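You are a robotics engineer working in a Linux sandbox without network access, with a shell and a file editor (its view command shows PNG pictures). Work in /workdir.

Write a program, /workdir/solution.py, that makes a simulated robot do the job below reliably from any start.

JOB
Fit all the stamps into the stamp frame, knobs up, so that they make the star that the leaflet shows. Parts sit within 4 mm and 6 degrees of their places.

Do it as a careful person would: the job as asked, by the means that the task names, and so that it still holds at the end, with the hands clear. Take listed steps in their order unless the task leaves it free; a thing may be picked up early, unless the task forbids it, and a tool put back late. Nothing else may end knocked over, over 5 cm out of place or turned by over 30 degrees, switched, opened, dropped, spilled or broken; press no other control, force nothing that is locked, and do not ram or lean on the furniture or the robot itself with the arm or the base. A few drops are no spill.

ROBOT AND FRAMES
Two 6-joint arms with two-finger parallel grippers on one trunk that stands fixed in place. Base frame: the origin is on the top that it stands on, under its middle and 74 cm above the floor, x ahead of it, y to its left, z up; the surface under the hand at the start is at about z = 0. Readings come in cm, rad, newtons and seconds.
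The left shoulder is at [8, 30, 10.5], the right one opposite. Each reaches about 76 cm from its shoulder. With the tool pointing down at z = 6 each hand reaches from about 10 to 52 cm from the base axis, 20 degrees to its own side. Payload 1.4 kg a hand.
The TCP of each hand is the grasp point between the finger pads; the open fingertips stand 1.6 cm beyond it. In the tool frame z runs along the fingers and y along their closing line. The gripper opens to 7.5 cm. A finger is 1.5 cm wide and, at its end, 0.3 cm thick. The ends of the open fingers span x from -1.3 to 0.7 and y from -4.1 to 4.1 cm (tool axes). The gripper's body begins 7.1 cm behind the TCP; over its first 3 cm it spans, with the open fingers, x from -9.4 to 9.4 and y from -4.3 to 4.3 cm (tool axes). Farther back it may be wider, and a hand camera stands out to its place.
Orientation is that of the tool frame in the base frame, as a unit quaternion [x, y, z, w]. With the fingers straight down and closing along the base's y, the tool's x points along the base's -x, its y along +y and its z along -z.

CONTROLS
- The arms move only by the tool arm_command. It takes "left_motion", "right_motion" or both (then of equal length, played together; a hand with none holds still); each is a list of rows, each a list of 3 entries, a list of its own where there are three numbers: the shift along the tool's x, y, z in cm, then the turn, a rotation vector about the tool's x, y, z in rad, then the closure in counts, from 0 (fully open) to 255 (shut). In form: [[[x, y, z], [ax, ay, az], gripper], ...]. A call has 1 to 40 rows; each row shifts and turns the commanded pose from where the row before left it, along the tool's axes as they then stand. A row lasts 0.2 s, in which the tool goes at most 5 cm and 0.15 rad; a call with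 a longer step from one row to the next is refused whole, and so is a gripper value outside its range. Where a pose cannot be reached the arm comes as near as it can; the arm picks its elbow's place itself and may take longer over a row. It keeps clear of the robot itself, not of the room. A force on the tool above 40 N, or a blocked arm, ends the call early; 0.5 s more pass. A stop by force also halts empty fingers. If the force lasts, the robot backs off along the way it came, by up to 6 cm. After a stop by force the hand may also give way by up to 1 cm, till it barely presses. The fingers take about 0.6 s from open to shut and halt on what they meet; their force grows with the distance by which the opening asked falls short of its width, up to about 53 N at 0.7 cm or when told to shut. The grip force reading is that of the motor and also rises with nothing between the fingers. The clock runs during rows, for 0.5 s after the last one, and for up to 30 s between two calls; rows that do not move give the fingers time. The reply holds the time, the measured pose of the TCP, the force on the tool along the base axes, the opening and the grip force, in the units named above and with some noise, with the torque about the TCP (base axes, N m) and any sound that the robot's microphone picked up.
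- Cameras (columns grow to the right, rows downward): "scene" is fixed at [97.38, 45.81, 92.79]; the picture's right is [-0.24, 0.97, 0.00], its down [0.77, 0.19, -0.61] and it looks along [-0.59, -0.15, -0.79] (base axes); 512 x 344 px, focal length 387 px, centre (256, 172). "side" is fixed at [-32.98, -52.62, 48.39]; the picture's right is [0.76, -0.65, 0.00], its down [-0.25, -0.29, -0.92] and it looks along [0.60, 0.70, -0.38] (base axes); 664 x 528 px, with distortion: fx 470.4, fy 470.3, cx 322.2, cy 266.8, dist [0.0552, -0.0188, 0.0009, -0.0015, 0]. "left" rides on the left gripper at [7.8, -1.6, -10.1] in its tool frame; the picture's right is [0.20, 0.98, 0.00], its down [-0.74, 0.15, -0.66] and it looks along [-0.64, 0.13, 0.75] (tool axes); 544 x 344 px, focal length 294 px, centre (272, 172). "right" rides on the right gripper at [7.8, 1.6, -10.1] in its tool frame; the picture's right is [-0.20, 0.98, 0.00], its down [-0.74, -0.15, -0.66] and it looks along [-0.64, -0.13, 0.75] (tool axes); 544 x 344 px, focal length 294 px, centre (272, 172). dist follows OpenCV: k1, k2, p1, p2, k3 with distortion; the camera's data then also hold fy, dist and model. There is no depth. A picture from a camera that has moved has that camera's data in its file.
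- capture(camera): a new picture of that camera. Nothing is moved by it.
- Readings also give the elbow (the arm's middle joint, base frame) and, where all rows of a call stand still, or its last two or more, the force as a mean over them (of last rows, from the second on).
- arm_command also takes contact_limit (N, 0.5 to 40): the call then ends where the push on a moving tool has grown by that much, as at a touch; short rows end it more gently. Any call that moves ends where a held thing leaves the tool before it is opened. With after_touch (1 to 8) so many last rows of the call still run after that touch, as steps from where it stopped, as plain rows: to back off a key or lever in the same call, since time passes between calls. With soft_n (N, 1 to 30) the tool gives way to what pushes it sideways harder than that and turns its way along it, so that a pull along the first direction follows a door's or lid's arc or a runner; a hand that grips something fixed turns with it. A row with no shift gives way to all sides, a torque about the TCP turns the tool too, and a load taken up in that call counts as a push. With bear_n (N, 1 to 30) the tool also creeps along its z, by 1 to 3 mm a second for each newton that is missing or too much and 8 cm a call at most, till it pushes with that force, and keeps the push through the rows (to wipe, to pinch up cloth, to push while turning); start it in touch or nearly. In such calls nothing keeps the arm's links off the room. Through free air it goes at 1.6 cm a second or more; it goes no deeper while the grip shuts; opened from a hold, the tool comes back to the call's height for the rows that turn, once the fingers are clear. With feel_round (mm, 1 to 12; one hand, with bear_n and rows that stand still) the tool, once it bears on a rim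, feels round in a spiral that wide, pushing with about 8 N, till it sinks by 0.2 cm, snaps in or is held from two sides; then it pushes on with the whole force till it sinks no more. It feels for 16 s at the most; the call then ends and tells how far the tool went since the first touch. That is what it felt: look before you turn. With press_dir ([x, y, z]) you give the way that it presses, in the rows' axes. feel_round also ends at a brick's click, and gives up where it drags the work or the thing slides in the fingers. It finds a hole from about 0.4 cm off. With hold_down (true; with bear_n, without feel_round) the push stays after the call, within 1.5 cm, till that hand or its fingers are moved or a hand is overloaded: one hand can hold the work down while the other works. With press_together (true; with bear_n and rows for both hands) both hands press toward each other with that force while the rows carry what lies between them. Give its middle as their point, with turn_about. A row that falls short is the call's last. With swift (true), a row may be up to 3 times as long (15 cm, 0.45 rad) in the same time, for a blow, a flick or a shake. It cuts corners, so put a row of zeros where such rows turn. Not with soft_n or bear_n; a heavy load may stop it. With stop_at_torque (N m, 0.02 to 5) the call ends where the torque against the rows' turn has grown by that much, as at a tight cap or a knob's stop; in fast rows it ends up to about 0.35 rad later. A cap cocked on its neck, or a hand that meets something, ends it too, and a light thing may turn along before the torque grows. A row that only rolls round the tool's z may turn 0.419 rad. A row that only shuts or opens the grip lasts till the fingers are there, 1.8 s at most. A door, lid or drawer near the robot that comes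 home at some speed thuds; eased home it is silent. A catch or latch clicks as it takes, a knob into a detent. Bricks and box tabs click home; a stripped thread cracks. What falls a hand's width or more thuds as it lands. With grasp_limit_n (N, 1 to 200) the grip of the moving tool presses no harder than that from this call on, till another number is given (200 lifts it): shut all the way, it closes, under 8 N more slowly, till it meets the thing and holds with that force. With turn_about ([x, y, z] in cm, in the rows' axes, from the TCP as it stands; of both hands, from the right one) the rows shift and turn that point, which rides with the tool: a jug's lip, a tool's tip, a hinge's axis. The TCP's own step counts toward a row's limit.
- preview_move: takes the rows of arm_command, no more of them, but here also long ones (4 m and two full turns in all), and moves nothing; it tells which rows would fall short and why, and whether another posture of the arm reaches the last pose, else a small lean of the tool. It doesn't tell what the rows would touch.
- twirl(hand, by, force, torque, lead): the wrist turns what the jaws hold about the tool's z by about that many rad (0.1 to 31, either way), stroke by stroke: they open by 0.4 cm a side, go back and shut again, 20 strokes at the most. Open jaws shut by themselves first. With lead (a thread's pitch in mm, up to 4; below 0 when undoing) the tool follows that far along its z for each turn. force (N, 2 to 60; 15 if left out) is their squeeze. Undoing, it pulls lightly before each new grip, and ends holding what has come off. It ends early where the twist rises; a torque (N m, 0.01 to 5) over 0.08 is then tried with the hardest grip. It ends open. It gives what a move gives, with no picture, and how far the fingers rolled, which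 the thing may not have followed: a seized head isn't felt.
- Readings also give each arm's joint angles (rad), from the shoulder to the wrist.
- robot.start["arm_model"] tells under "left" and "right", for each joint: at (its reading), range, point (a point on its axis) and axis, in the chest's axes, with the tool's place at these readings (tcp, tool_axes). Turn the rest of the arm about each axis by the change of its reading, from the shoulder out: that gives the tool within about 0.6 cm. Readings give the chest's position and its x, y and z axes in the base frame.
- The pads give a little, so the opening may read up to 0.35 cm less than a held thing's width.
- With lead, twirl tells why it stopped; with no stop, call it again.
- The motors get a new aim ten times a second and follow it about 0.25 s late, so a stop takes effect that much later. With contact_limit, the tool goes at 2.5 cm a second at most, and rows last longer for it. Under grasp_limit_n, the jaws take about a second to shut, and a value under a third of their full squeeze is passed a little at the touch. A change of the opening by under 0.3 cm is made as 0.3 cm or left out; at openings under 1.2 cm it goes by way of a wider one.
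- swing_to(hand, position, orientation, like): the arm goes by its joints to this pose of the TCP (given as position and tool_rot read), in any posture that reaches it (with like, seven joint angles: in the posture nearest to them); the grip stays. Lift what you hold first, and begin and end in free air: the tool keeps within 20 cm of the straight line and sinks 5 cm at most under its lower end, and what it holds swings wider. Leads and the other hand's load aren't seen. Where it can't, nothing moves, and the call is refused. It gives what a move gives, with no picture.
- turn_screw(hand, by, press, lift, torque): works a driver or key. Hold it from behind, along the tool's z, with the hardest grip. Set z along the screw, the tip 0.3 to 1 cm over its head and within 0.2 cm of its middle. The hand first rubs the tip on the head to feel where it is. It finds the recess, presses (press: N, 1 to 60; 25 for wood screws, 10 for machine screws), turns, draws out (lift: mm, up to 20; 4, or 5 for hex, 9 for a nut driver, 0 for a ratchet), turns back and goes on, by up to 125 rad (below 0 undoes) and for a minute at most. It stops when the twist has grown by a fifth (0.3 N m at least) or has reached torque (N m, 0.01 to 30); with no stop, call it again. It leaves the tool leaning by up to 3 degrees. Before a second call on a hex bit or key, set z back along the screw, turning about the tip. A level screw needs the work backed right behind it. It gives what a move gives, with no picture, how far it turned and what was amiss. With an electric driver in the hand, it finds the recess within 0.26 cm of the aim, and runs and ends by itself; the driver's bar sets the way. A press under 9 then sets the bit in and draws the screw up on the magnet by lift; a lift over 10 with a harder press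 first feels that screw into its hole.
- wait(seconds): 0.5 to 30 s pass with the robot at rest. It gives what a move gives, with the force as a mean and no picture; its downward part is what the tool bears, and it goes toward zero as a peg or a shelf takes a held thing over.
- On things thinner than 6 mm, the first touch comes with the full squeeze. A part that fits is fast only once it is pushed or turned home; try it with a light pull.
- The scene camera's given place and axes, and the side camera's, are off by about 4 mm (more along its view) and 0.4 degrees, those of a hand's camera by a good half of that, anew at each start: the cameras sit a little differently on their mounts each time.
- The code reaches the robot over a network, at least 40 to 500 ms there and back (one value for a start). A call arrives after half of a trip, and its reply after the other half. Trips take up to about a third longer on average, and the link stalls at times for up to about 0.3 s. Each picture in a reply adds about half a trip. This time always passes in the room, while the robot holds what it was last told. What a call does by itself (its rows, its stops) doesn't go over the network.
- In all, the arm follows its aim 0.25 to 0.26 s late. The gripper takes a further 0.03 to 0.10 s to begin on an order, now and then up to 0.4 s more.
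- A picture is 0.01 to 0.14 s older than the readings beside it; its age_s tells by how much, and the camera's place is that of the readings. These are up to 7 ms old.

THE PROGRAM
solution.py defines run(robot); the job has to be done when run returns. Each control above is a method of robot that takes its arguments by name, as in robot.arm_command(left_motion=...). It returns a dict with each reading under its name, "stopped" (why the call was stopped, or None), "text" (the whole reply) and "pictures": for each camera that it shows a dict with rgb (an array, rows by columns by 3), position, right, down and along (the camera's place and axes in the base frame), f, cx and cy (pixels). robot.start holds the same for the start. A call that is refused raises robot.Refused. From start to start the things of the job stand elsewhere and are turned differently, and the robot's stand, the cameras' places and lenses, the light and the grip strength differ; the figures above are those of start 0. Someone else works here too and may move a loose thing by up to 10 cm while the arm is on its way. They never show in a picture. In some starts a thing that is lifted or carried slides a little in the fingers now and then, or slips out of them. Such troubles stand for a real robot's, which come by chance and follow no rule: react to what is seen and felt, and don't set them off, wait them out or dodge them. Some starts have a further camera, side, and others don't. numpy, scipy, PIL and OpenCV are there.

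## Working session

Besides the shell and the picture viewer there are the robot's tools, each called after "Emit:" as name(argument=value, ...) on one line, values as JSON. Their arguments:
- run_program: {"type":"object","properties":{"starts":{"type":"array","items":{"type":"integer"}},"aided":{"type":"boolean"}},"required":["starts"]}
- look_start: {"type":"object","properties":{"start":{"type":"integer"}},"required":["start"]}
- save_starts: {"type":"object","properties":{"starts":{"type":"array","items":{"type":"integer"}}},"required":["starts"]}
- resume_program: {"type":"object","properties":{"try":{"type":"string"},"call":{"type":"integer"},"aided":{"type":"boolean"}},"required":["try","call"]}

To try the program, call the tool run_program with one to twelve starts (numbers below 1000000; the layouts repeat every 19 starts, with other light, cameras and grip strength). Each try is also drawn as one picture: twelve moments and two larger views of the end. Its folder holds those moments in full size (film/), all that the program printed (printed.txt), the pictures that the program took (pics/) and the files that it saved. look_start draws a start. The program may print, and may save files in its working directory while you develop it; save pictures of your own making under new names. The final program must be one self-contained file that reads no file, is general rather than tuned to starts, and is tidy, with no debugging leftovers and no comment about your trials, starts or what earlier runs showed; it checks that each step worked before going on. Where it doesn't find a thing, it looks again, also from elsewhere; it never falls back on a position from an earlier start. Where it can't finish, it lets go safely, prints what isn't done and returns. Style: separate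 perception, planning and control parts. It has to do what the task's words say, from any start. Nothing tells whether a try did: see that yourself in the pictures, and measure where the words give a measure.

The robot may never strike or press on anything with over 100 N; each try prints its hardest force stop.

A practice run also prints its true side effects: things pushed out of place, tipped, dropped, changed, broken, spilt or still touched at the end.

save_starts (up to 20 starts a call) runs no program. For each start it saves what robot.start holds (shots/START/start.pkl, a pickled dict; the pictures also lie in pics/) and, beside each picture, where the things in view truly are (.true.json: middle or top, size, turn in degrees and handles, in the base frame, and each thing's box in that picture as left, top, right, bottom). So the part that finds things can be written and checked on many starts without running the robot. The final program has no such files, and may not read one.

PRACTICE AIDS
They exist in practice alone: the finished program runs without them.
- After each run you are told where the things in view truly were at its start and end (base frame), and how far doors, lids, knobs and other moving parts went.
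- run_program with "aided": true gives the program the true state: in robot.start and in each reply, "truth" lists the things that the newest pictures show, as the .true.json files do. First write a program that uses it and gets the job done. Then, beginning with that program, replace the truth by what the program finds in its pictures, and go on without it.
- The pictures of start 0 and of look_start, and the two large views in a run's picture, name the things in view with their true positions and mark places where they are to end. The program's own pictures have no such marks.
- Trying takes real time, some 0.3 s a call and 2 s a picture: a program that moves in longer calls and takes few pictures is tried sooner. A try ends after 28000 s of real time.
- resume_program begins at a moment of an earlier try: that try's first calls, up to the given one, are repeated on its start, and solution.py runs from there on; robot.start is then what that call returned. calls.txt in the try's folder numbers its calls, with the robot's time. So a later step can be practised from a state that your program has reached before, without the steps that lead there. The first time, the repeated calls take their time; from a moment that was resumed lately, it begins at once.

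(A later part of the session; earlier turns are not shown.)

```bash
cd /workdir && ls && wc -l src/* && cat src/a_geometry.py src/b_things.py
```

```text
build.py
cal0.pkl
cal1.pkl
cal2.pkl
common.py
ed.py
fit0.py
kin0.py
logs.py
mont.py
p1.py
pics
rec.py
runs
shots
sol.py
solution.py
src
start0
t1.py
t10.py
t11.py
t12.py
t13.py
t14.py
t15.py
t16.py
t2.py
t3.py
t4.py
t4b.py
t5.py
t6.py
t7.py
t8.py
t9.py
v
viz.py
  138 src/a_geometry.py
  131 src/b_things.py
   86 src/c_robot.py
  241 src/d_pictures.py
  359 src/e_world.py
   30 src/z_steps.py
  985 total
"""Fits the 17 stamps into the stamp frame so that they make the star of the leaflet.

Perception fits models of the frame, the stamps and the leaflet to the hand cameras' pictures
and calibrates the arms from the same fits. Planning chooses arms, grips and free paths.
Control carries each stamp to its place under the camera's watch and checks the result.
Lengths are in cm, angles in rad, poses are 4 x 4 matrices in the base frame.
"""
import itertools
from dataclasses import dataclass, field

import cv2
import numpy as np
from scipy.spatial.transform import Rotation

# ======================================================================================
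# Geometry
# ======================================================================================

X, Y, Z = AXES = np.eye(3)
QUARTER = np.pi / 2


def norm(vectors):
    return np.linalg.norm(vectors, axis=-1)


def unit(vectors):
    return vectors / np.maximum(norm(vectors), 1e-9)[..., None]


def stack(*columns):
    return np.stack(np.broadcast_arrays(*columns), -1).astype(float)


def skew(v):
    return np.array([[0, -v[2], v[1]], [v[2], 0, -v[0]], [-v[1], v[0], 0]])


def about(axis, angle):
    """Rotation matrices about one axis, for an angle or an array of angles."""
    angle, k = np.asarray(angle, float)[..., None, None], skew(axis)
    return AXES + np.sin(angle) * k + (1 - np.cos(angle)) * (k @ k)


def pose(position=(0, 0, 0), rotation=AXES):
    position = np.asarray(position, float)
    T = np.zeros(np.broadcast_shapes(position.shape[:-1], rotation.shape[:-2]) + (4, 4))
    T[..., :3, :3], T[..., :3, 3], T[..., 3, 3] = rotation, position, 1
    return T


def level_pose(x, y, yaw, z=0.0):
    return pose(stack(x, y, z), about(Z, yaw))


def inverse(T):
    back = np.swapaxes(T[..., :3, :3], -1, -2)
    return pose(-(back @ T[..., :3, 3:])[..., 0], back)


def apply(T, points):
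    """Points (n, 3) as placed by a pose or by each of an array of poses."""
    return points @ np.swapaxes(T[..., :3, :3], -1, -2) + T[..., None, :3, 3]


def from_twist(twist):
    return pose(twist[..., :3], Rotation.from_rotvec(twist[..., 3:]).as_matrix())


def to_twist(T):
    return np.concatenate([T[..., :3, 3], Rotation.from_matrix(T[..., :3, :3]).as_rotvec()], -1)


def adjoint(T):
    R = T[:3, :3]
    return np.block([[R, skew(T[:3, 3]) @ R], [0 * R, R]])


def yaw_of(T):
    return np.arctan2(T[1, 0] - T[0, 1], T[0, 0] + T[1, 1])


def slope_of(T):
    return np.arccos(np.clip(T[2, 2], -1, 1))


def square(side):
    return np.array([[-1, -1], [1, -1], [1, 1], [-1, 1]]) * side / 2


def triangle(height):
    """A right-angled triangle about its centroid, the right angle toward +y."""
    return np.array([[-1, -1 / 3], [1, -1 / 3], [0, 2 / 3]]) * height


def circle(radius, count=10):
    angle = np.arange(count) * 2 * np.pi / count
    return radius * stack(np.cos(angle), np.sin(angle))


def at_height(outline, z):
    return stack(outline[:, 0], outline[:, 1], z)


def prism(outline, bottom, top):
    """A convex solid as 12 planes (outward normal, offset), from a counter-clockwise outline."""
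    sides = np.roll(outline, -1, 0) - outline
    normals = unit(stack(sides[:, 1], -sides[:, 0], 0))
    planes = np.vstack([np.c_[normals, (normals[:, :2] * outline).sum(1)],
                        [0, 0, 1, top], [0, 0, -1, -bottom]])
    return np.resize(planes, (12, 4))


def box(x, y, z):
    return prism(np.array([[x[0], y[0]], [x[1], y[0]], [x[1], y[1]], [x[0], y[1]]], float), *z)


def move_solids(T, solids, growth=0.0):
    normals = solids[..., :3] @ T[:3, :3].T
    return np.concatenate([normals, (solids[..., 3] + normals @ T[:3, 3] + growth)[..., None]], -1)


def distance_to(solids, points):
    """A lower bound of each point's distance from the nearest solid, negative inside one."""
    heights = points @ solids[..., :3].reshape(-1, 3).T - solids[..., 3].ravel()
    return heights.reshape(points.shape[:-1] + solids.shape[:2]).max(-1).min(-1)


def in_sight(eye, points, solids):
    """Which of the points can be seen from the eye past the solids."""
    room = solids[..., 3] - solids[..., :3] @ eye
    rate = np.tensordot(points - eye, solids[..., :3], (1, 2))
    crossing = room / np.where(np.abs(rate) < 1e-9, 1e-9, rate)
    enters = np.where(rate < -1e-9, crossing, 0).max(-1)
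    leaves = np.where(rate < -1e-9, 1, crossing).min(-1)
    return ~(enters < np.minimum(leaves, 1)).any(-1)


# ======================================================================================
# The things of the job
# ======================================================================================

PITCH = 5.08                      # the star is drawn on a grid of 4 x 4 such cells
PLATE, KNOB_TOP, KNOB_RADIUS = 1.22, 3.62, 0.74
FRAME_OUTER, FRAME_MOUTH, FRAME_INNER = 23.24, 20.72, 20.43
FRAME_FLOOR, FRAME_RIM = 1.25, 2.16
LEAFLET_WIDTH, LEAFLET_HEIGHT, LEAFLET_LEAN = 42.0, 29.7, np.radians(30)
PLAN_MIDDLE, PLAN_SIDE = np.array([14.95, 6.5]), 9.2    # the leaflet's view from above
ORDER = ("blue", "white", "red", "teal", "yellow")      # the leaflet's steps


@dataclass(eq=False)
class Shape:
    """What a thing looks like and what room it takes, in its own frame."""
    name: str
    edges: np.ndarray             # samples (n, 3, 3): point, tangent, the way that it faces
    patches: dict                 # colour -> points on the thing that show it
    solids: np.ndarray
    around: np.ndarray = None     # points beside the thing
    outline: np.ndarray = None    # a stamp's plate
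    turns: int = 1                # it looks the same in so many turns about z

    @property
    def radius(self):
        return norm(self.edges[:, 0, :2]).max()

    @property
    def is_stamp(self):
        return self.outline is not None


def edge_samples(corners, step, facing=None, closed=True):
    """Samples along a polygon's sides; without facing, each faces outward."""
    samples = []
    for a, b in zip(corners, np.roll(corners, -1, 0) if closed else corners[1:]):
        count, along = max(1, round(norm(b - a) / step)), unit(b - a)
        faces = np.cross(along, Z) if facing is None else facing
        samples += [(a + (b - a) * (k + 0.5) / count, along, faces) for k in range(count)]
    return np.array(samples)


def stamp_shape(colour, outline, turns):
    size = norm(outline).max()
    uprights = [(np.r_[corner, z], Z, unit(np.r_[corner, 0]))
                for corner in outline for z in (0.4, 0.8)]
    edges = np.vstack([edge_samples(at_height(outline, PLATE), size / 10, Z),
                       edge_samples(at_height(outline, 0), size / 10), uprights,
                       edge_samples(at_height(circle(0.7), KNOB_TOP), 1, Z)])
    face = np.vstack([edge_samples(at_height(outline * scale, PLATE), size / 4)[:, 0]
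                      for scale in (0.82, 0.62)])
    rim = edge_samples(at_height(outline, PLATE / 2), size / 3)
    solids = [prism(outline, 0, PLATE), prism(circle(KNOB_RADIUS + 0.04), PLATE, KNOB_TOP)]
    return Shape(colour, edges, {colour: face}, np.array(solids),
                 rim[:, 0] + 1.1 * rim[:, 2], outline, turns)


def frame_shape():
    outer, inner = FRAME_OUTER / 2, FRAME_INNER / 2
    edges = np.vstack([edge_samples(at_height(square(FRAME_OUTER), FRAME_RIM), 0.7, Z),
                       edge_samples(at_height(square(FRAME_OUTER), 0), 1.0),
                       edge_samples(at_height(square(FRAME_MOUTH), FRAME_RIM), 1.0, Z),
                       edge_samples(at_height(square(FRAME_INNER)[::-1], FRAME_FLOOR), 1.5)])
    wall = box((inner + 0.15, outer), (-outer, outer), (0, FRAME_RIM))
    solids = [move_solids(level_pose(0, 0, k * QUARTER), wall) for k in range(4)]
    solids.append(prism(square(FRAME_OUTER), 0, FRAME_FLOOR))
    rim = edge_samples(at_height(square(outer + inner), FRAME_RIM), 1.5)[:, 0]
    around = edge_samples(at_height(square(FRAME_OUTER + 4), 1.0), 2.0)[:, 0]
    return Shape("frame", edges, {"wood": rim}, np.array(solids), around, turns=4)


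def on_leaflet(points):
    """From cm right of the leaflet's middle and up from its foot into the leaflet's frame."""
    right, up = np.asarray(points, float).T
    return stack(up * np.sin(LEAFLET_LEAN), -right, up * np.cos(LEAFLET_LEAN))


def leaflet_shape():
    half, scale = LEAFLET_WIDTH / 2, PLAN_SIDE / FRAME_OUTER
    front = np.array([-np.cos(LEAFLET_LEAN), 0, np.sin(LEAFLET_LEAN)])
    sketch = np.array([[0.0, 4.63], [7.5, 3.27], [9.36, 9.75], [1.84, 10.95]])
    sketches = [sketch + shift for shift in ((0, 0), (-9.7, -1.4), (-19.9, -1.4))]
    border = [[-half, 14], [-half, 0], [half, 0], [half, 14]]
    drawings = [square(PLAN_SIDE) + PLAN_MIDDLE] + sketches
    edges = np.vstack([edge_samples(on_leaflet(border), 1.5, front, closed=False)] +
                      [edge_samples(on_leaflet(lines), 1.0, front) for lines in drawings])
    middles = [PLAN_MIDDLE, sketches[0].mean(0) + [0, 0.3], sketches[1].mean(0) + [0, 1.2]]
    patches = {"yellow": on_leaflet(np.vstack([square(1.6) + middle for middle in middles])),
               "blue": on_leaflet(np.vstack([square(1.2) + corner + PLAN_MIDDLE
                                             for corner in square(3 * PITCH * scale)]))}
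    top = on_leaflet([[0, LEAFLET_HEIGHT]])[0]
    solid = box((0, top[0] + 2), (-half, half), (0, top[2]))
    solid[-1] = np.r_[front, 0]
    return Shape("leaflet", edges, patches, solid[None])


STAMPS = {"blue": stamp_shape("blue", square(4.99), 4),
          "white": stamp_shape("white", triangle(4.97), 1),
          "red": stamp_shape("red", triangle(3.48), 1),
          "teal": stamp_shape("teal", triangle(3.48), 1),
          "yellow": stamp_shape("yellow", square(10.07), 4)}
FRAME, LEAFLET = frame_shape(), leaflet_shape()


@dataclass(eq=False)
class Place:
    """A stamp's place, as poses in the frame."""
    colour: str
    nominal: np.ndarray
    target: np.ndarray            # a little toward the rim, which leaves room for later stamps
    entry: np.ndarray             # where the stamp goes down with the most room around it


def star_places(red_on_right=True):
    """The 17 places in the leaflet's order. Right is as seen from the middle toward a wall."""
    def place(colour, side, x, y, yaw, target, entry):
        return Place(colour, *(level_pose(0, 0, side * QUARTER) @
                               level_pose(x * PITCH + dx, y * PITCH + dy, yaw, FRAME_FLOOR)
                               for dx, dy in ((0, 0), target, entry)))

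    places = [place("yellow", 0, 0, 0, 0, (0, 0), (0, 0))]
    for side in range(4):
        places.append(place("blue", side, 1.5, 1.5, 0, (0.08, 0.08), (-0.35, -0.35)))
        places.append(place("white", side, 0, 5 / 3, np.pi, (0, 0.08), (0, -0.35)))
        for colour, s in (("red", 1), ("teal", -1)) if red_on_right else (("red", -1), ("teal", 1)):
            places.append(place(colour, side, s * 2 / 3, 4 / 3, np.pi + s * np.pi / 4,
                                (s * 0.06, 0.15), (s * -0.22, -0.55)))
    return sorted(places, key=lambda p: ORDER.index(p.colour))
```

```bash
cd /workdir && cat src/c_robot.py src/e_world.py
```

```text
# ======================================================================================
# The robot's build
# ======================================================================================

SHOULDER, UPPER_ARM, FOREARM, WRIST_LINK, ELBOW_BEND = (2.0, 10.5), 26.4, 25.22, 7.4, 0.24
WRIST = np.array([[-4.44, 0, -16.6]])        # where the last two axes meet, in the tool frame
DOWN = np.diag([-1.0, 1, -1])                # fingers down, camera on the side of the robot
FULL_OPENING = 7.5
# A finger's cross-sections from its tip up: z, x of its back, x of its front, thickness.
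FINGER = np.array([[1.57, -0.02, 0.69, 0.15], [1.26, -0.69, 0.7, 0.2], [-0.03, -1.79, 0.72, 0.42],
                   [-1.49, -2.76, 0.75, 0.67], [-4.73, -4.9, 0.82, 1.95], [-6.6, -8.5, 0.9, 2.6],
                   [-9.0, -8.5, 0.9, 2.6]])


def chain(base, q):
    """The tool's pose and a point and the direction of each joint's axis, for joint angles q."""
    heading = about(Z, -q[..., 0])
    out, sideways = heading[..., 0], heading[..., 1]
    pitch = np.cumsum(q[..., 1:4], -1)
    points = [base + 0 * out, base + SHOULDER[0] * out + SHOULDER[1] * Z]
    for length, angle in ((UPPER_ARM, pitch[..., :1]), (FOREARM, pitch[..., 1:2] - ELBOW_BEND),
                          (WRIST_LINK, pitch[..., 2:])):
        points.append(points[-1] + length * (np.sin(angle) * out + np.cos(angle) * Z))
    wrist = heading @ about(Y, pitch[..., 2] - np.pi)
    tool = wrist @ about(X, q[..., 4] - QUARTER) @ about(Z, q[..., 5]) @ DOWN
    axes = [0 * out - Z, sideways, sideways, sideways, wrist[..., 0], -tool[..., 2]]
    return (pose(points[-1] - tool @ WRIST[0], tool),
            np.stack(points + points[-1:], -2), np.stack(axes, -2))


def joints_of(base, tool):
    """The joint angles that put the tool at this pose; beyond reach the arm is stretched."""
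    wrist = apply(tool, WRIST)[..., 0, :] - base
    azimuth = np.arctan2(wrist[..., 1], wrist[..., 0])
    M = about(Z, -azimuth) @ tool[..., :3, :3] @ DOWN
    pitch = np.pi + np.arctan2(M[..., 0, 2], M[..., 2, 2])
    out = norm(wrist[..., :2]) - WRIST_LINK * np.sin(pitch) - SHOULDER[0]
    up = wrist[..., 2] - WRIST_LINK * np.cos(pitch) - SHOULDER[1]
    bend = np.arccos(np.clip((out ** 2 + up ** 2 - UPPER_ARM ** 2 - FOREARM ** 2)
                             / (2 * UPPER_ARM * FOREARM), -1, 1))
    shoulder = np.arctan2(out, up) - np.arctan2(FOREARM * np.sin(bend),
                                                UPPER_ARM + FOREARM * np.cos(bend))
    return stack(-azimuth, shoulder, bend + ELBOW_BEND, pitch - shoulder - bend - ELBOW_BEND,
                 QUARTER - np.arcsin(np.clip(M[..., 1, 2], -1, 1)),
                 np.arctan2(M[..., 1, 0], M[..., 1, 1]))


def tool_pose(position, heading, tilt=0.0):
    """Fingers down and closing level, then tilted so that they point along the heading."""
    return pose(position, about(Z, heading) @ about(Y, -tilt) @ DOWN)


def read_pose(reply, side):
    return pose(reply[side + "_position"],
                Rotation.from_quat(reply[side + "_tool_rot"]).as_matrix())


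def finger_corners(opening, sign):
    """Corners (section, corner, 3) of one finger: inner back, inner front, outer front and back."""
    z, back, front, thickness = FINGER.T
    inner, outer = sign * opening / 2, sign * (opening / 2 + thickness)
    return np.stack([stack(back, inner, z), stack(front, inner, z),
                     stack(front, outer, z), stack(back, outer, z)], 1)


def fingers_shape(opening):
    """The fingers' outline as the hand's camera sees it."""
    edges = []
    for sign in (1, -1):
        corners = finger_corners(opening, sign)
        line = np.vstack([corners[3::-1, 0], corners[:5, 2]])
        edges.append(edge_samples(line, 0.25, X, closed=False))
    return Shape("fingers", np.vstack(edges), {}, np.zeros((0, 12, 4)))


def hand_hulls(opening):
    """Convex point sets, in the tool frame, that cover what the hand hides from its camera."""
    rail = (-9, 0.8), (-5, 5), (-7.4, -9)
    carriage = (-9, 0.8), (opening / 2 - 3.9, opening / 2 + 3), (-6.65, -9)
    hulls = [np.array(list(itertools.product(*extent))) for extent in (rail, carriage)]
    for sign in (1, -1):
        corners = finger_corners(opening, sign)
        hulls += [corners[k:k + 2].reshape(-1, 3) for k in range(len(corners) - 1)]
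    return hulls


# ======================================================================================
# Perception: where the arms and the things truly are
# ======================================================================================

JOINTS = [0, 1, 3, 4, 5, 6]       # the readings that stand for a joint
# Deviations of a pose: x, y, z, and turns about x, y, z.
LEVEL = np.array([1.0, 1.0, 0.02, 0.002, 0.002, 0.15])         # lies flat, roughly there
ASKEW = np.array([1.0, 1.0, 0.6, 0.2, 0.2, 0.15])              # may rest on something
NUDGED = np.array([0.7, 0.7, 0, 0, 0, 0.08])
GRIPPED = np.array([0.25, 0.25, 0.25, 0.06, 0.06, 0.06])
FIT_ERROR = {"frame": (0.025, 0.0015), "leaflet": (0.6, 0.03), "fingers": (0.04, 0.02)}


class Filter:
    """A Kalman filter over nodes, each of which owns a block of the state."""

    def __init__(self):
        self.covariance, self.nodes = np.zeros((0, 0)), []

    def add(self, node, deviation):
        size = len(self.covariance)
        node.block = slice(size, size + len(deviation))
        self.covariance = np.pad(self.covariance, (0, len(deviation)))
        self.nodes.append(node)
        self.loosen(node, deviation)

    def loosen(self, node, deviation, keep=1.0):
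        """Adds doubt about a node; with keep under 1, what was known of it fades."""
        keep = np.broadcast_to(keep, len(deviation))
        self.covariance[node.block] *= keep[:, None]
        self.covariance[:, node.block] *= keep
        self.covariance[node.block, node.block] += np.diag(np.square(deviation))

    def spread(self, rates):
        return rates @ self.covariance @ rates.T

    def update(self, rates, information, pull, error):
        cross = self.covariance @ rates.T
        gain = cross @ np.linalg.inv(np.eye(6) + information @ (rates @ cross + np.diag(error ** 2)))
        self.covariance -= gain @ information @ cross.T
        self.covariance = (self.covariance + self.covariance.T) / 2
        change = gain @ pull
        for node in self.nodes:
            node.correct(change[node.block])


@dataclass(eq=False)
class Body:
    """A rigid thing whose pose is estimated relative to what carries it (None: the table)."""
    shape: Shape
    parent: object
    pose: np.ndarray
    block: slice = None
    sightings: int = 0
    last_seen: int = -1           # the number of the last picture that it was fitted in
    missed: bool = False          # the last good look at its place did not show it

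    def correct(self, change):
        self.pose = self.pose @ from_twist(change)

    def placed(self):
        return self.pose if self.parent is None else self.parent.placed() @ self.pose

    def rates(self, size):
        """The body's twist in the base frame for a change of each element of the state."""
        rates = np.zeros((6, size)) if self.parent is None else self.parent.rates(size)
        rates[:, self.block] += adjoint(self.placed())
        return rates

    def solids(self, growth=0.0):
        return move_solids(self.placed(), self.shape.solids, growth)


class ArmModel:
    """Maps an arm's joint readings to where its tool truly is."""
    OFFSET, PLAY, SAG, STAND = slice(0, 6), slice(6, 12), slice(12, 18), slice(18, 24)
    PLAY_DEVIATION = np.array([0.003, 0.0015, 0.002, 0.0025, 0.0025, 0.0025])
    DEVIATION = np.r_[0.015, 0.015, 0.02, 0.045, 0.045, 0.045, PLAY_DEVIATION,
                      0, 0.008, 0.015, 0.01, 0.01, 0, 1.0, 0.3, 0.7, 0.008, 0.012, 0]

    def __init__(self, side, start, estimator):
        build, tool = start["arm_model"][side], read_pose(start, side)
        self.side, self.filter, self.block = side, estimator, None
        self.base = np.r_[build["point"][0][:2], 0]
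        self.limits = np.array(build["range"])[JOINTS].T
        self.error = np.zeros(24)
        self.joints, self.opening = joints_of(self.base, tool), start[side + "_grip_width"]
        self.mount = inverse(tool) @ camera_pose(start["pictures"][side])
        self.camera, self.fingers = Body(None, self, self.mount), Body(None, self, pose())
        estimator.add(self, self.DEVIATION)
        estimator.add(self.camera, [0.22] * 3 + [0.005] * 3)
        estimator.add(self.fingers, [0.06] * 3 + [0.002] * 3)

    def correct(self, change):
        self.error += change

    def moved_to(self, tool):
        """Takes in a new reading. The play in a joint is drawn anew as that joint moves."""
        joints = joints_of(self.base, tool)
        keep, moved = np.ones(24), np.abs(joints - self.joints)
        keep[self.PLAY] = 0.3 + 0.7 * np.exp(-moved / 0.06)
        self.joints, self.error = joints, self.error * keep
        drift = 0.02 * min(1, moved.max())
        self.filter.loosen(self, self.DEVIATION * np.sqrt(1 - keep ** 2 + drift ** 2), keep)

    def stand(self):
        return pose(self.base) @ from_twist(self.error[self.STAND]) @ pose(-self.base)

    def levers(self, q):
        tool, points, axes = chain(self.base, q)
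        return (np.cross(apply(tool, WRIST + 3.6 * Z) - points, -Z) * axes).sum(-1) / 30

    def deflection(self, q):
        return self.error[self.OFFSET] + self.error[self.PLAY] + self.error[self.SAG] * self.levers(q)

    def links(self, q):
        """As chain, but as the arm truly stands at these readings."""
        tool, points, axes = chain(self.base, q + self.deflection(q))
        stand = self.stand()
        return stand @ tool, apply(stand, points), axes

    def placed(self):
        return self.links(self.joints)[0]

    def readings_for(self, tool):
        q = joints_of(self.base, inverse(self.stand()) @ tool)
        return q - self.deflection(q - self.deflection(q))

    def rates(self, size):
        _, points, axes = self.links(self.joints)
        turns = np.vstack([np.cross(points, axes).T, axes.T])
        rates = np.zeros((6, size))
        rates[:, self.block] = np.hstack([turns, turns, turns * self.levers(self.joints),
                                          adjoint(pose(self.base))])
        return rates

    def solids(self):
        """Boxes around the arm's links and its hand."""
        tool, points, axes = self.links(self.joints)
        solids = [move_solids(tool, box((-9.4, 9.4), (-5.5, 5.5), (-20, -6))),
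                  move_solids(tool, box((-5, 1), (-5, 5), (-6, 1.6)))]
        for a, b in zip(points[1:4], points[2:5]):
            along = unit(b - a)
            link = pose(a, np.array([np.cross(axes[1], along), axes[1], along]).T)
            solids.append(move_solids(link, box((-5, 5), (-4.5, 4.5), (-4, norm(b - a) + 4))))
        return np.array(solids)


class World:
    """All that the pictures have shown so far."""

    def __init__(self, start):
        self.filter = Filter()
        self.arms = {side: ArmModel(side, start, self.filter) for side in ("left", "right")}
        self.frame, self.leaflet, self.stamps = None, None, []
        self.pictures = 0
        self.red_on_right = 0.0   # votes read off the leaflet's view from above
        self.fixtures = np.array([prism(circle(6.8), 0, 14), prism(circle(4), 14, 120)] +
                                 [prism(circle(4.5) + arm.base[:2], 0, 14)
                                  for arm in self.arms.values()])

    def things(self):
        return [body for body in (self.frame, self.leaflet, *self.stamps) if body]

    def lacking(self):
        """The shapes of which not all are known to be somewhere."""
        found = [body.shape for body in self.things() if body.sightings > 1 and not body.missed]
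        return [shape for shape in (LEAFLET, FRAME, *STAMPS.values())
                if found.count(shape) < (4 if shape.is_stamp and shape.name != "yellow" else 1)]

    def rehome(self, body, parent, deviation, placed=None):
        """Hands a body over to another carrier and forgets how exactly it was known."""
        placed = body.placed() if placed is None else placed
        body.parent, body.pose = parent, placed if parent is None else inverse(parent.placed()) @ placed
        self.filter.loosen(body, deviation, keep=0.0)

    def observe(self, arm, shot):
        self.pictures += 1
        arm.moved_to(camera_pose(shot) @ inverse(arm.mount))
        look = Look(self, arm, Picture(shot))
        look.find_fingers()
        aim = apply(arm.camera.placed(), np.array([20 * Z]))[0]
        unmatched = [body for body in sorted(self.things(), key=lambda b: look.rank(b, aim))
                     if not look.follow(body, patient=False)]
        for body in unmatched:
            look.follow(body, patient=True)
        for shape in self.lacking():
            look.discover(shape)
        if self.leaflet and self.leaflet.last_seen == self.pictures:
            self.red_on_right += look.read_plan()
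        return look


class Look:
    """Brings the world up to date with one picture."""

    def __init__(self, world, arm, picture):
        self.world, self.arm, self.picture, self.filter = world, arm, picture, world.filter
        self.fits = {}

    @staticmethod
    def rank(body, aim):
        return norm(body.placed()[:3, 3] - aim) + {FRAME: -12, LEAFLET: 99}.get(body.shape, 0)

    def blockers(self, subject):
        """The solids that may hide part of a body, in the camera's frame."""
        world, eye = self.world, self.arm.camera.placed()[:3, 3]
        growth = 0.25 if subject.shape is FRAME else -0.04
        way = subject.placed()[:3, 3] - eye
        solids = [world.fixtures] + [arm.solids() for arm in world.arms.values() if arm is not self.arm]
        for body in world.things():
            offset = body.placed()[:3, 3] - eye
            aside = norm(offset - way * np.clip(offset @ way / (way @ way), 0, 1))
            if body is not subject and not body.missed \
                    and aside < body.shape.radius + subject.shape.radius + 3:
                solids.append(body.solids(0.15 if body.parent is self.arm else growth))
        return move_solids(inverse(self.arm.camera.placed()), np.vstack(solids))

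    def relative_rates(self, body):
        """How the state moves the body, in its own frame, as the camera sees it."""
        size = len(self.filter.covariance)
        own = np.zeros((6, size)) if body.block is None else body.rates(size)
        return adjoint(inverse(body.placed())) @ (own - self.arm.camera.rates(size))

    @staticmethod
    def fit_error(body):
        return np.repeat(FIT_ERROR.get(body.shape.name, (0.03, 0.006)), 3)

    def fit(self, body, slack=0.0):
        covariance = (self.filter.spread(self.relative_rates(body))
                      + np.diag(self.fit_error(body) ** 2 + np.square(slack)))
        return fit_shape(self.picture, body.shape, inverse(self.arm.camera.placed()) @ body.placed(),
                         covariance, self.blockers(body))

    def accept(self, body, fit):
        distrust = 1 + 20 * max(0, 0.8 - fit.matched) + 2 * (body.sightings == 0)
        self.filter.update(self.relative_rates(body), fit.information, fit.pull,
                           distrust * self.fit_error(body))
        body.sightings, body.last_seen, body.missed = body.sightings + 1, self.world.pictures, False
        self.fits[body] = fit

    def find_fingers(self):
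        """Finds where the fingers are from the camera, then leaves their pixels out."""
        fingers = self.arm.fingers
        fingers.shape = fingers_shape(self.arm.opening)
        if self.arm.opening > 2 and fingers.sightings < 6:
            covariance = self.filter.spread(self.relative_rates(fingers)) + np.eye(6) * 1e-5
            fit = fit_shape(self.picture, fingers.shape, inverse(self.arm.camera.pose) @ fingers.pose,
                            covariance, np.zeros((0, 12, 4)))
            if fit and fit.matched > 0.7:
                self.accept(fingers, fit)
        to_camera = inverse(self.arm.camera.pose) @ fingers.pose
        self.picture.cover([apply(to_camera, hull) for hull in hand_hulls(self.arm.opening)])

    def distance(self, body):
        return norm(body.placed()[:3, 3] - self.arm.camera.placed()[:3, 3])

    def follow(self, body, patient):
        """Fits a known body. Patient, it also tries a shifted pose and notes if the body is gone."""
        points = apply(inverse(self.arm.camera.placed()) @ body.placed(), body.shape.edges[:, 0])
        if self.distance(body) > 65 or self.picture.shows(points).mean() < 0.12:
            return True
        fit = self.fit(body)
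        if fit is None or fit.seen < (0.25 if body.shape.is_stamp else 0.12):
            return True
        if fit.convincing:
            self.accept(body, fit)
            return True
        if not patient or fit.seen < (0.5 if body.shape.is_stamp else 0.25):
            return False
        wider = self.fit(body, NUDGED)
        if wider and wider.convincing and wider.matched > fit.matched + 0.2:
            self.filter.loosen(body, NUDGED)
            self.accept(body, wider)
            return True
        if self.distance(body) < 45 and fit.matched < 0.4 + 0.15 * (fit.colour < 0.15):
            body.missed = True
        return False

    def search_spots(self, shape):
        """Where on the table such a thing could be, going by colour."""
        camera = self.arm.camera.placed()
        x = np.arange(44, 62, 1.0) if shape is LEAFLET else np.arange(-4, 72, 0.8)
        spots = stack(x[:, None], camera[1, 3] + np.arange(-50, 50, x[1] - x[0]), 0).reshape(-1, 3)
        spots = spots[norm(spots - camera[:3, 3]) < 55]
        colour, patch = next(iter(shape.patches.items()))
        if shape is not LEAFLET:
            patch = at_height(circle(0.42 * shape.radius, 8), PLATE)
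        probes = apply(inverse(camera) @ pose(spots), patch)
        likely = self.picture.share(colour, probes) > (0.45 if shape.is_stamp else 0.2)
        if colour == "white":
            likely &= self.picture.texture[self.picture.cells(probes)].mean(-1) > 0.05
        spots = spots[likely]
        if shape.is_stamp and len(spots):
            known = np.vstack([self.world.fixtures] +
                              [body.solids() for body in self.world.things() if not body.missed])
            spots = spots[distance_to(known, spots + 0.6 * Z) > 0.8]
            spots = spots[in_sight(camera[:3, 3], spots + PLATE * Z, known)]
        return spots if shape.is_stamp else spots[::2]

    def discover(self, shape):
        """Searches the picture for things of a shape that aren't known yet."""
        if not shape.is_stamp and not self.has_room(shape, None):
            return
        yaws = (np.radians(np.arange(-12, 13, 4)) if shape is LEAFLET else
                np.radians(np.arange(0, 360 / shape.turns, 10 if shape.radius < 6 else 5)))
        finds = []
        for guess in likely_poses(self.picture, self.arm.camera.placed(), shape,
                                  self.search_spots(shape), yaws, 0.4 + shape.radius / 20,
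                                  6 if shape.is_stamp else 3):
            fit = self.fit(Body(shape, None, guess), LEVEL)
            if fit and fit.convincing and fit.colour > 0.35 and fit.seen > (0.6 if shape.is_stamp else 0.3):
                finds.append((fit.matched, guess @ from_twist(fit.twist)))
        for _, found in sorted(finds, key=lambda find: -find[0]):
            eye = self.arm.camera.placed()[:3, 3]
            spot = eye + (found[:3, 3] - eye) * eye[2] / (eye[2] - found[2, 3])
            body = Body(shape, None, level_pose(*spot[:2], yaw_of(found)))
            fit = self.fit(body, LEVEL) if self.has_room(shape, body.pose) else None
            if fit and fit.convincing:
                self.accept(self.enrol(body), fit)

    def has_room(self, shape, placed):
        """Whether such a thing can be there, beside all that is known."""
        known = [body for body in self.world.things() if not body.missed]
        if not shape.is_stamp:
            return all(body.shape is not shape for body in known)
        solids = np.vstack([self.world.fixtures] + [body.solids() for body in known])
        core = apply(placed, at_height(np.vstack([0.5 * shape.outline, [0, 0]]), PLATE / 2))
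        return distance_to(solids, core).min() > 0

    def enrol(self, body):
        """Enters a newly found body, in the place of a missed one of its shape if there is one."""
        world = self.world
        missed = [known for known in world.things() if known.shape is body.shape and known.missed]
        if missed:
            known = min(missed, key=lambda b: norm(b.placed()[:3, 3] - body.pose[:3, 3]))
            turns = [level_pose(0, 0, 2 * np.pi * k / body.shape.turns) for k in range(body.shape.turns)]
            world.rehome(known, None, LEVEL, body.pose)
            return known
        self.filter.add(body, LEVEL)
        if body.shape.is_stamp:
            world.stamps.append(body)
        else:
            setattr(world, body.shape.name, body)
        return body

    def read_plan(self):
        """Votes on whether the leaflet's view from above has red on the right of white."""
        placed = inverse(self.arm.camera.placed()) @ self.world.leaflet.placed()
        vote = 0.0
        for place in star_places():
            if place.colour in ("red", "teal"):
                spot = place.nominal[:2, 3] + circle(1.1, 6)
                points = apply(placed, on_leaflet(PLAN_MIDDLE + spot * PLAN_SIDE / FRAME_OUTER))
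                redder = self.picture.share("red", points) - self.picture.share("teal", points)
                vote += redder if place.colour == "red" else -redder
        return vote
```

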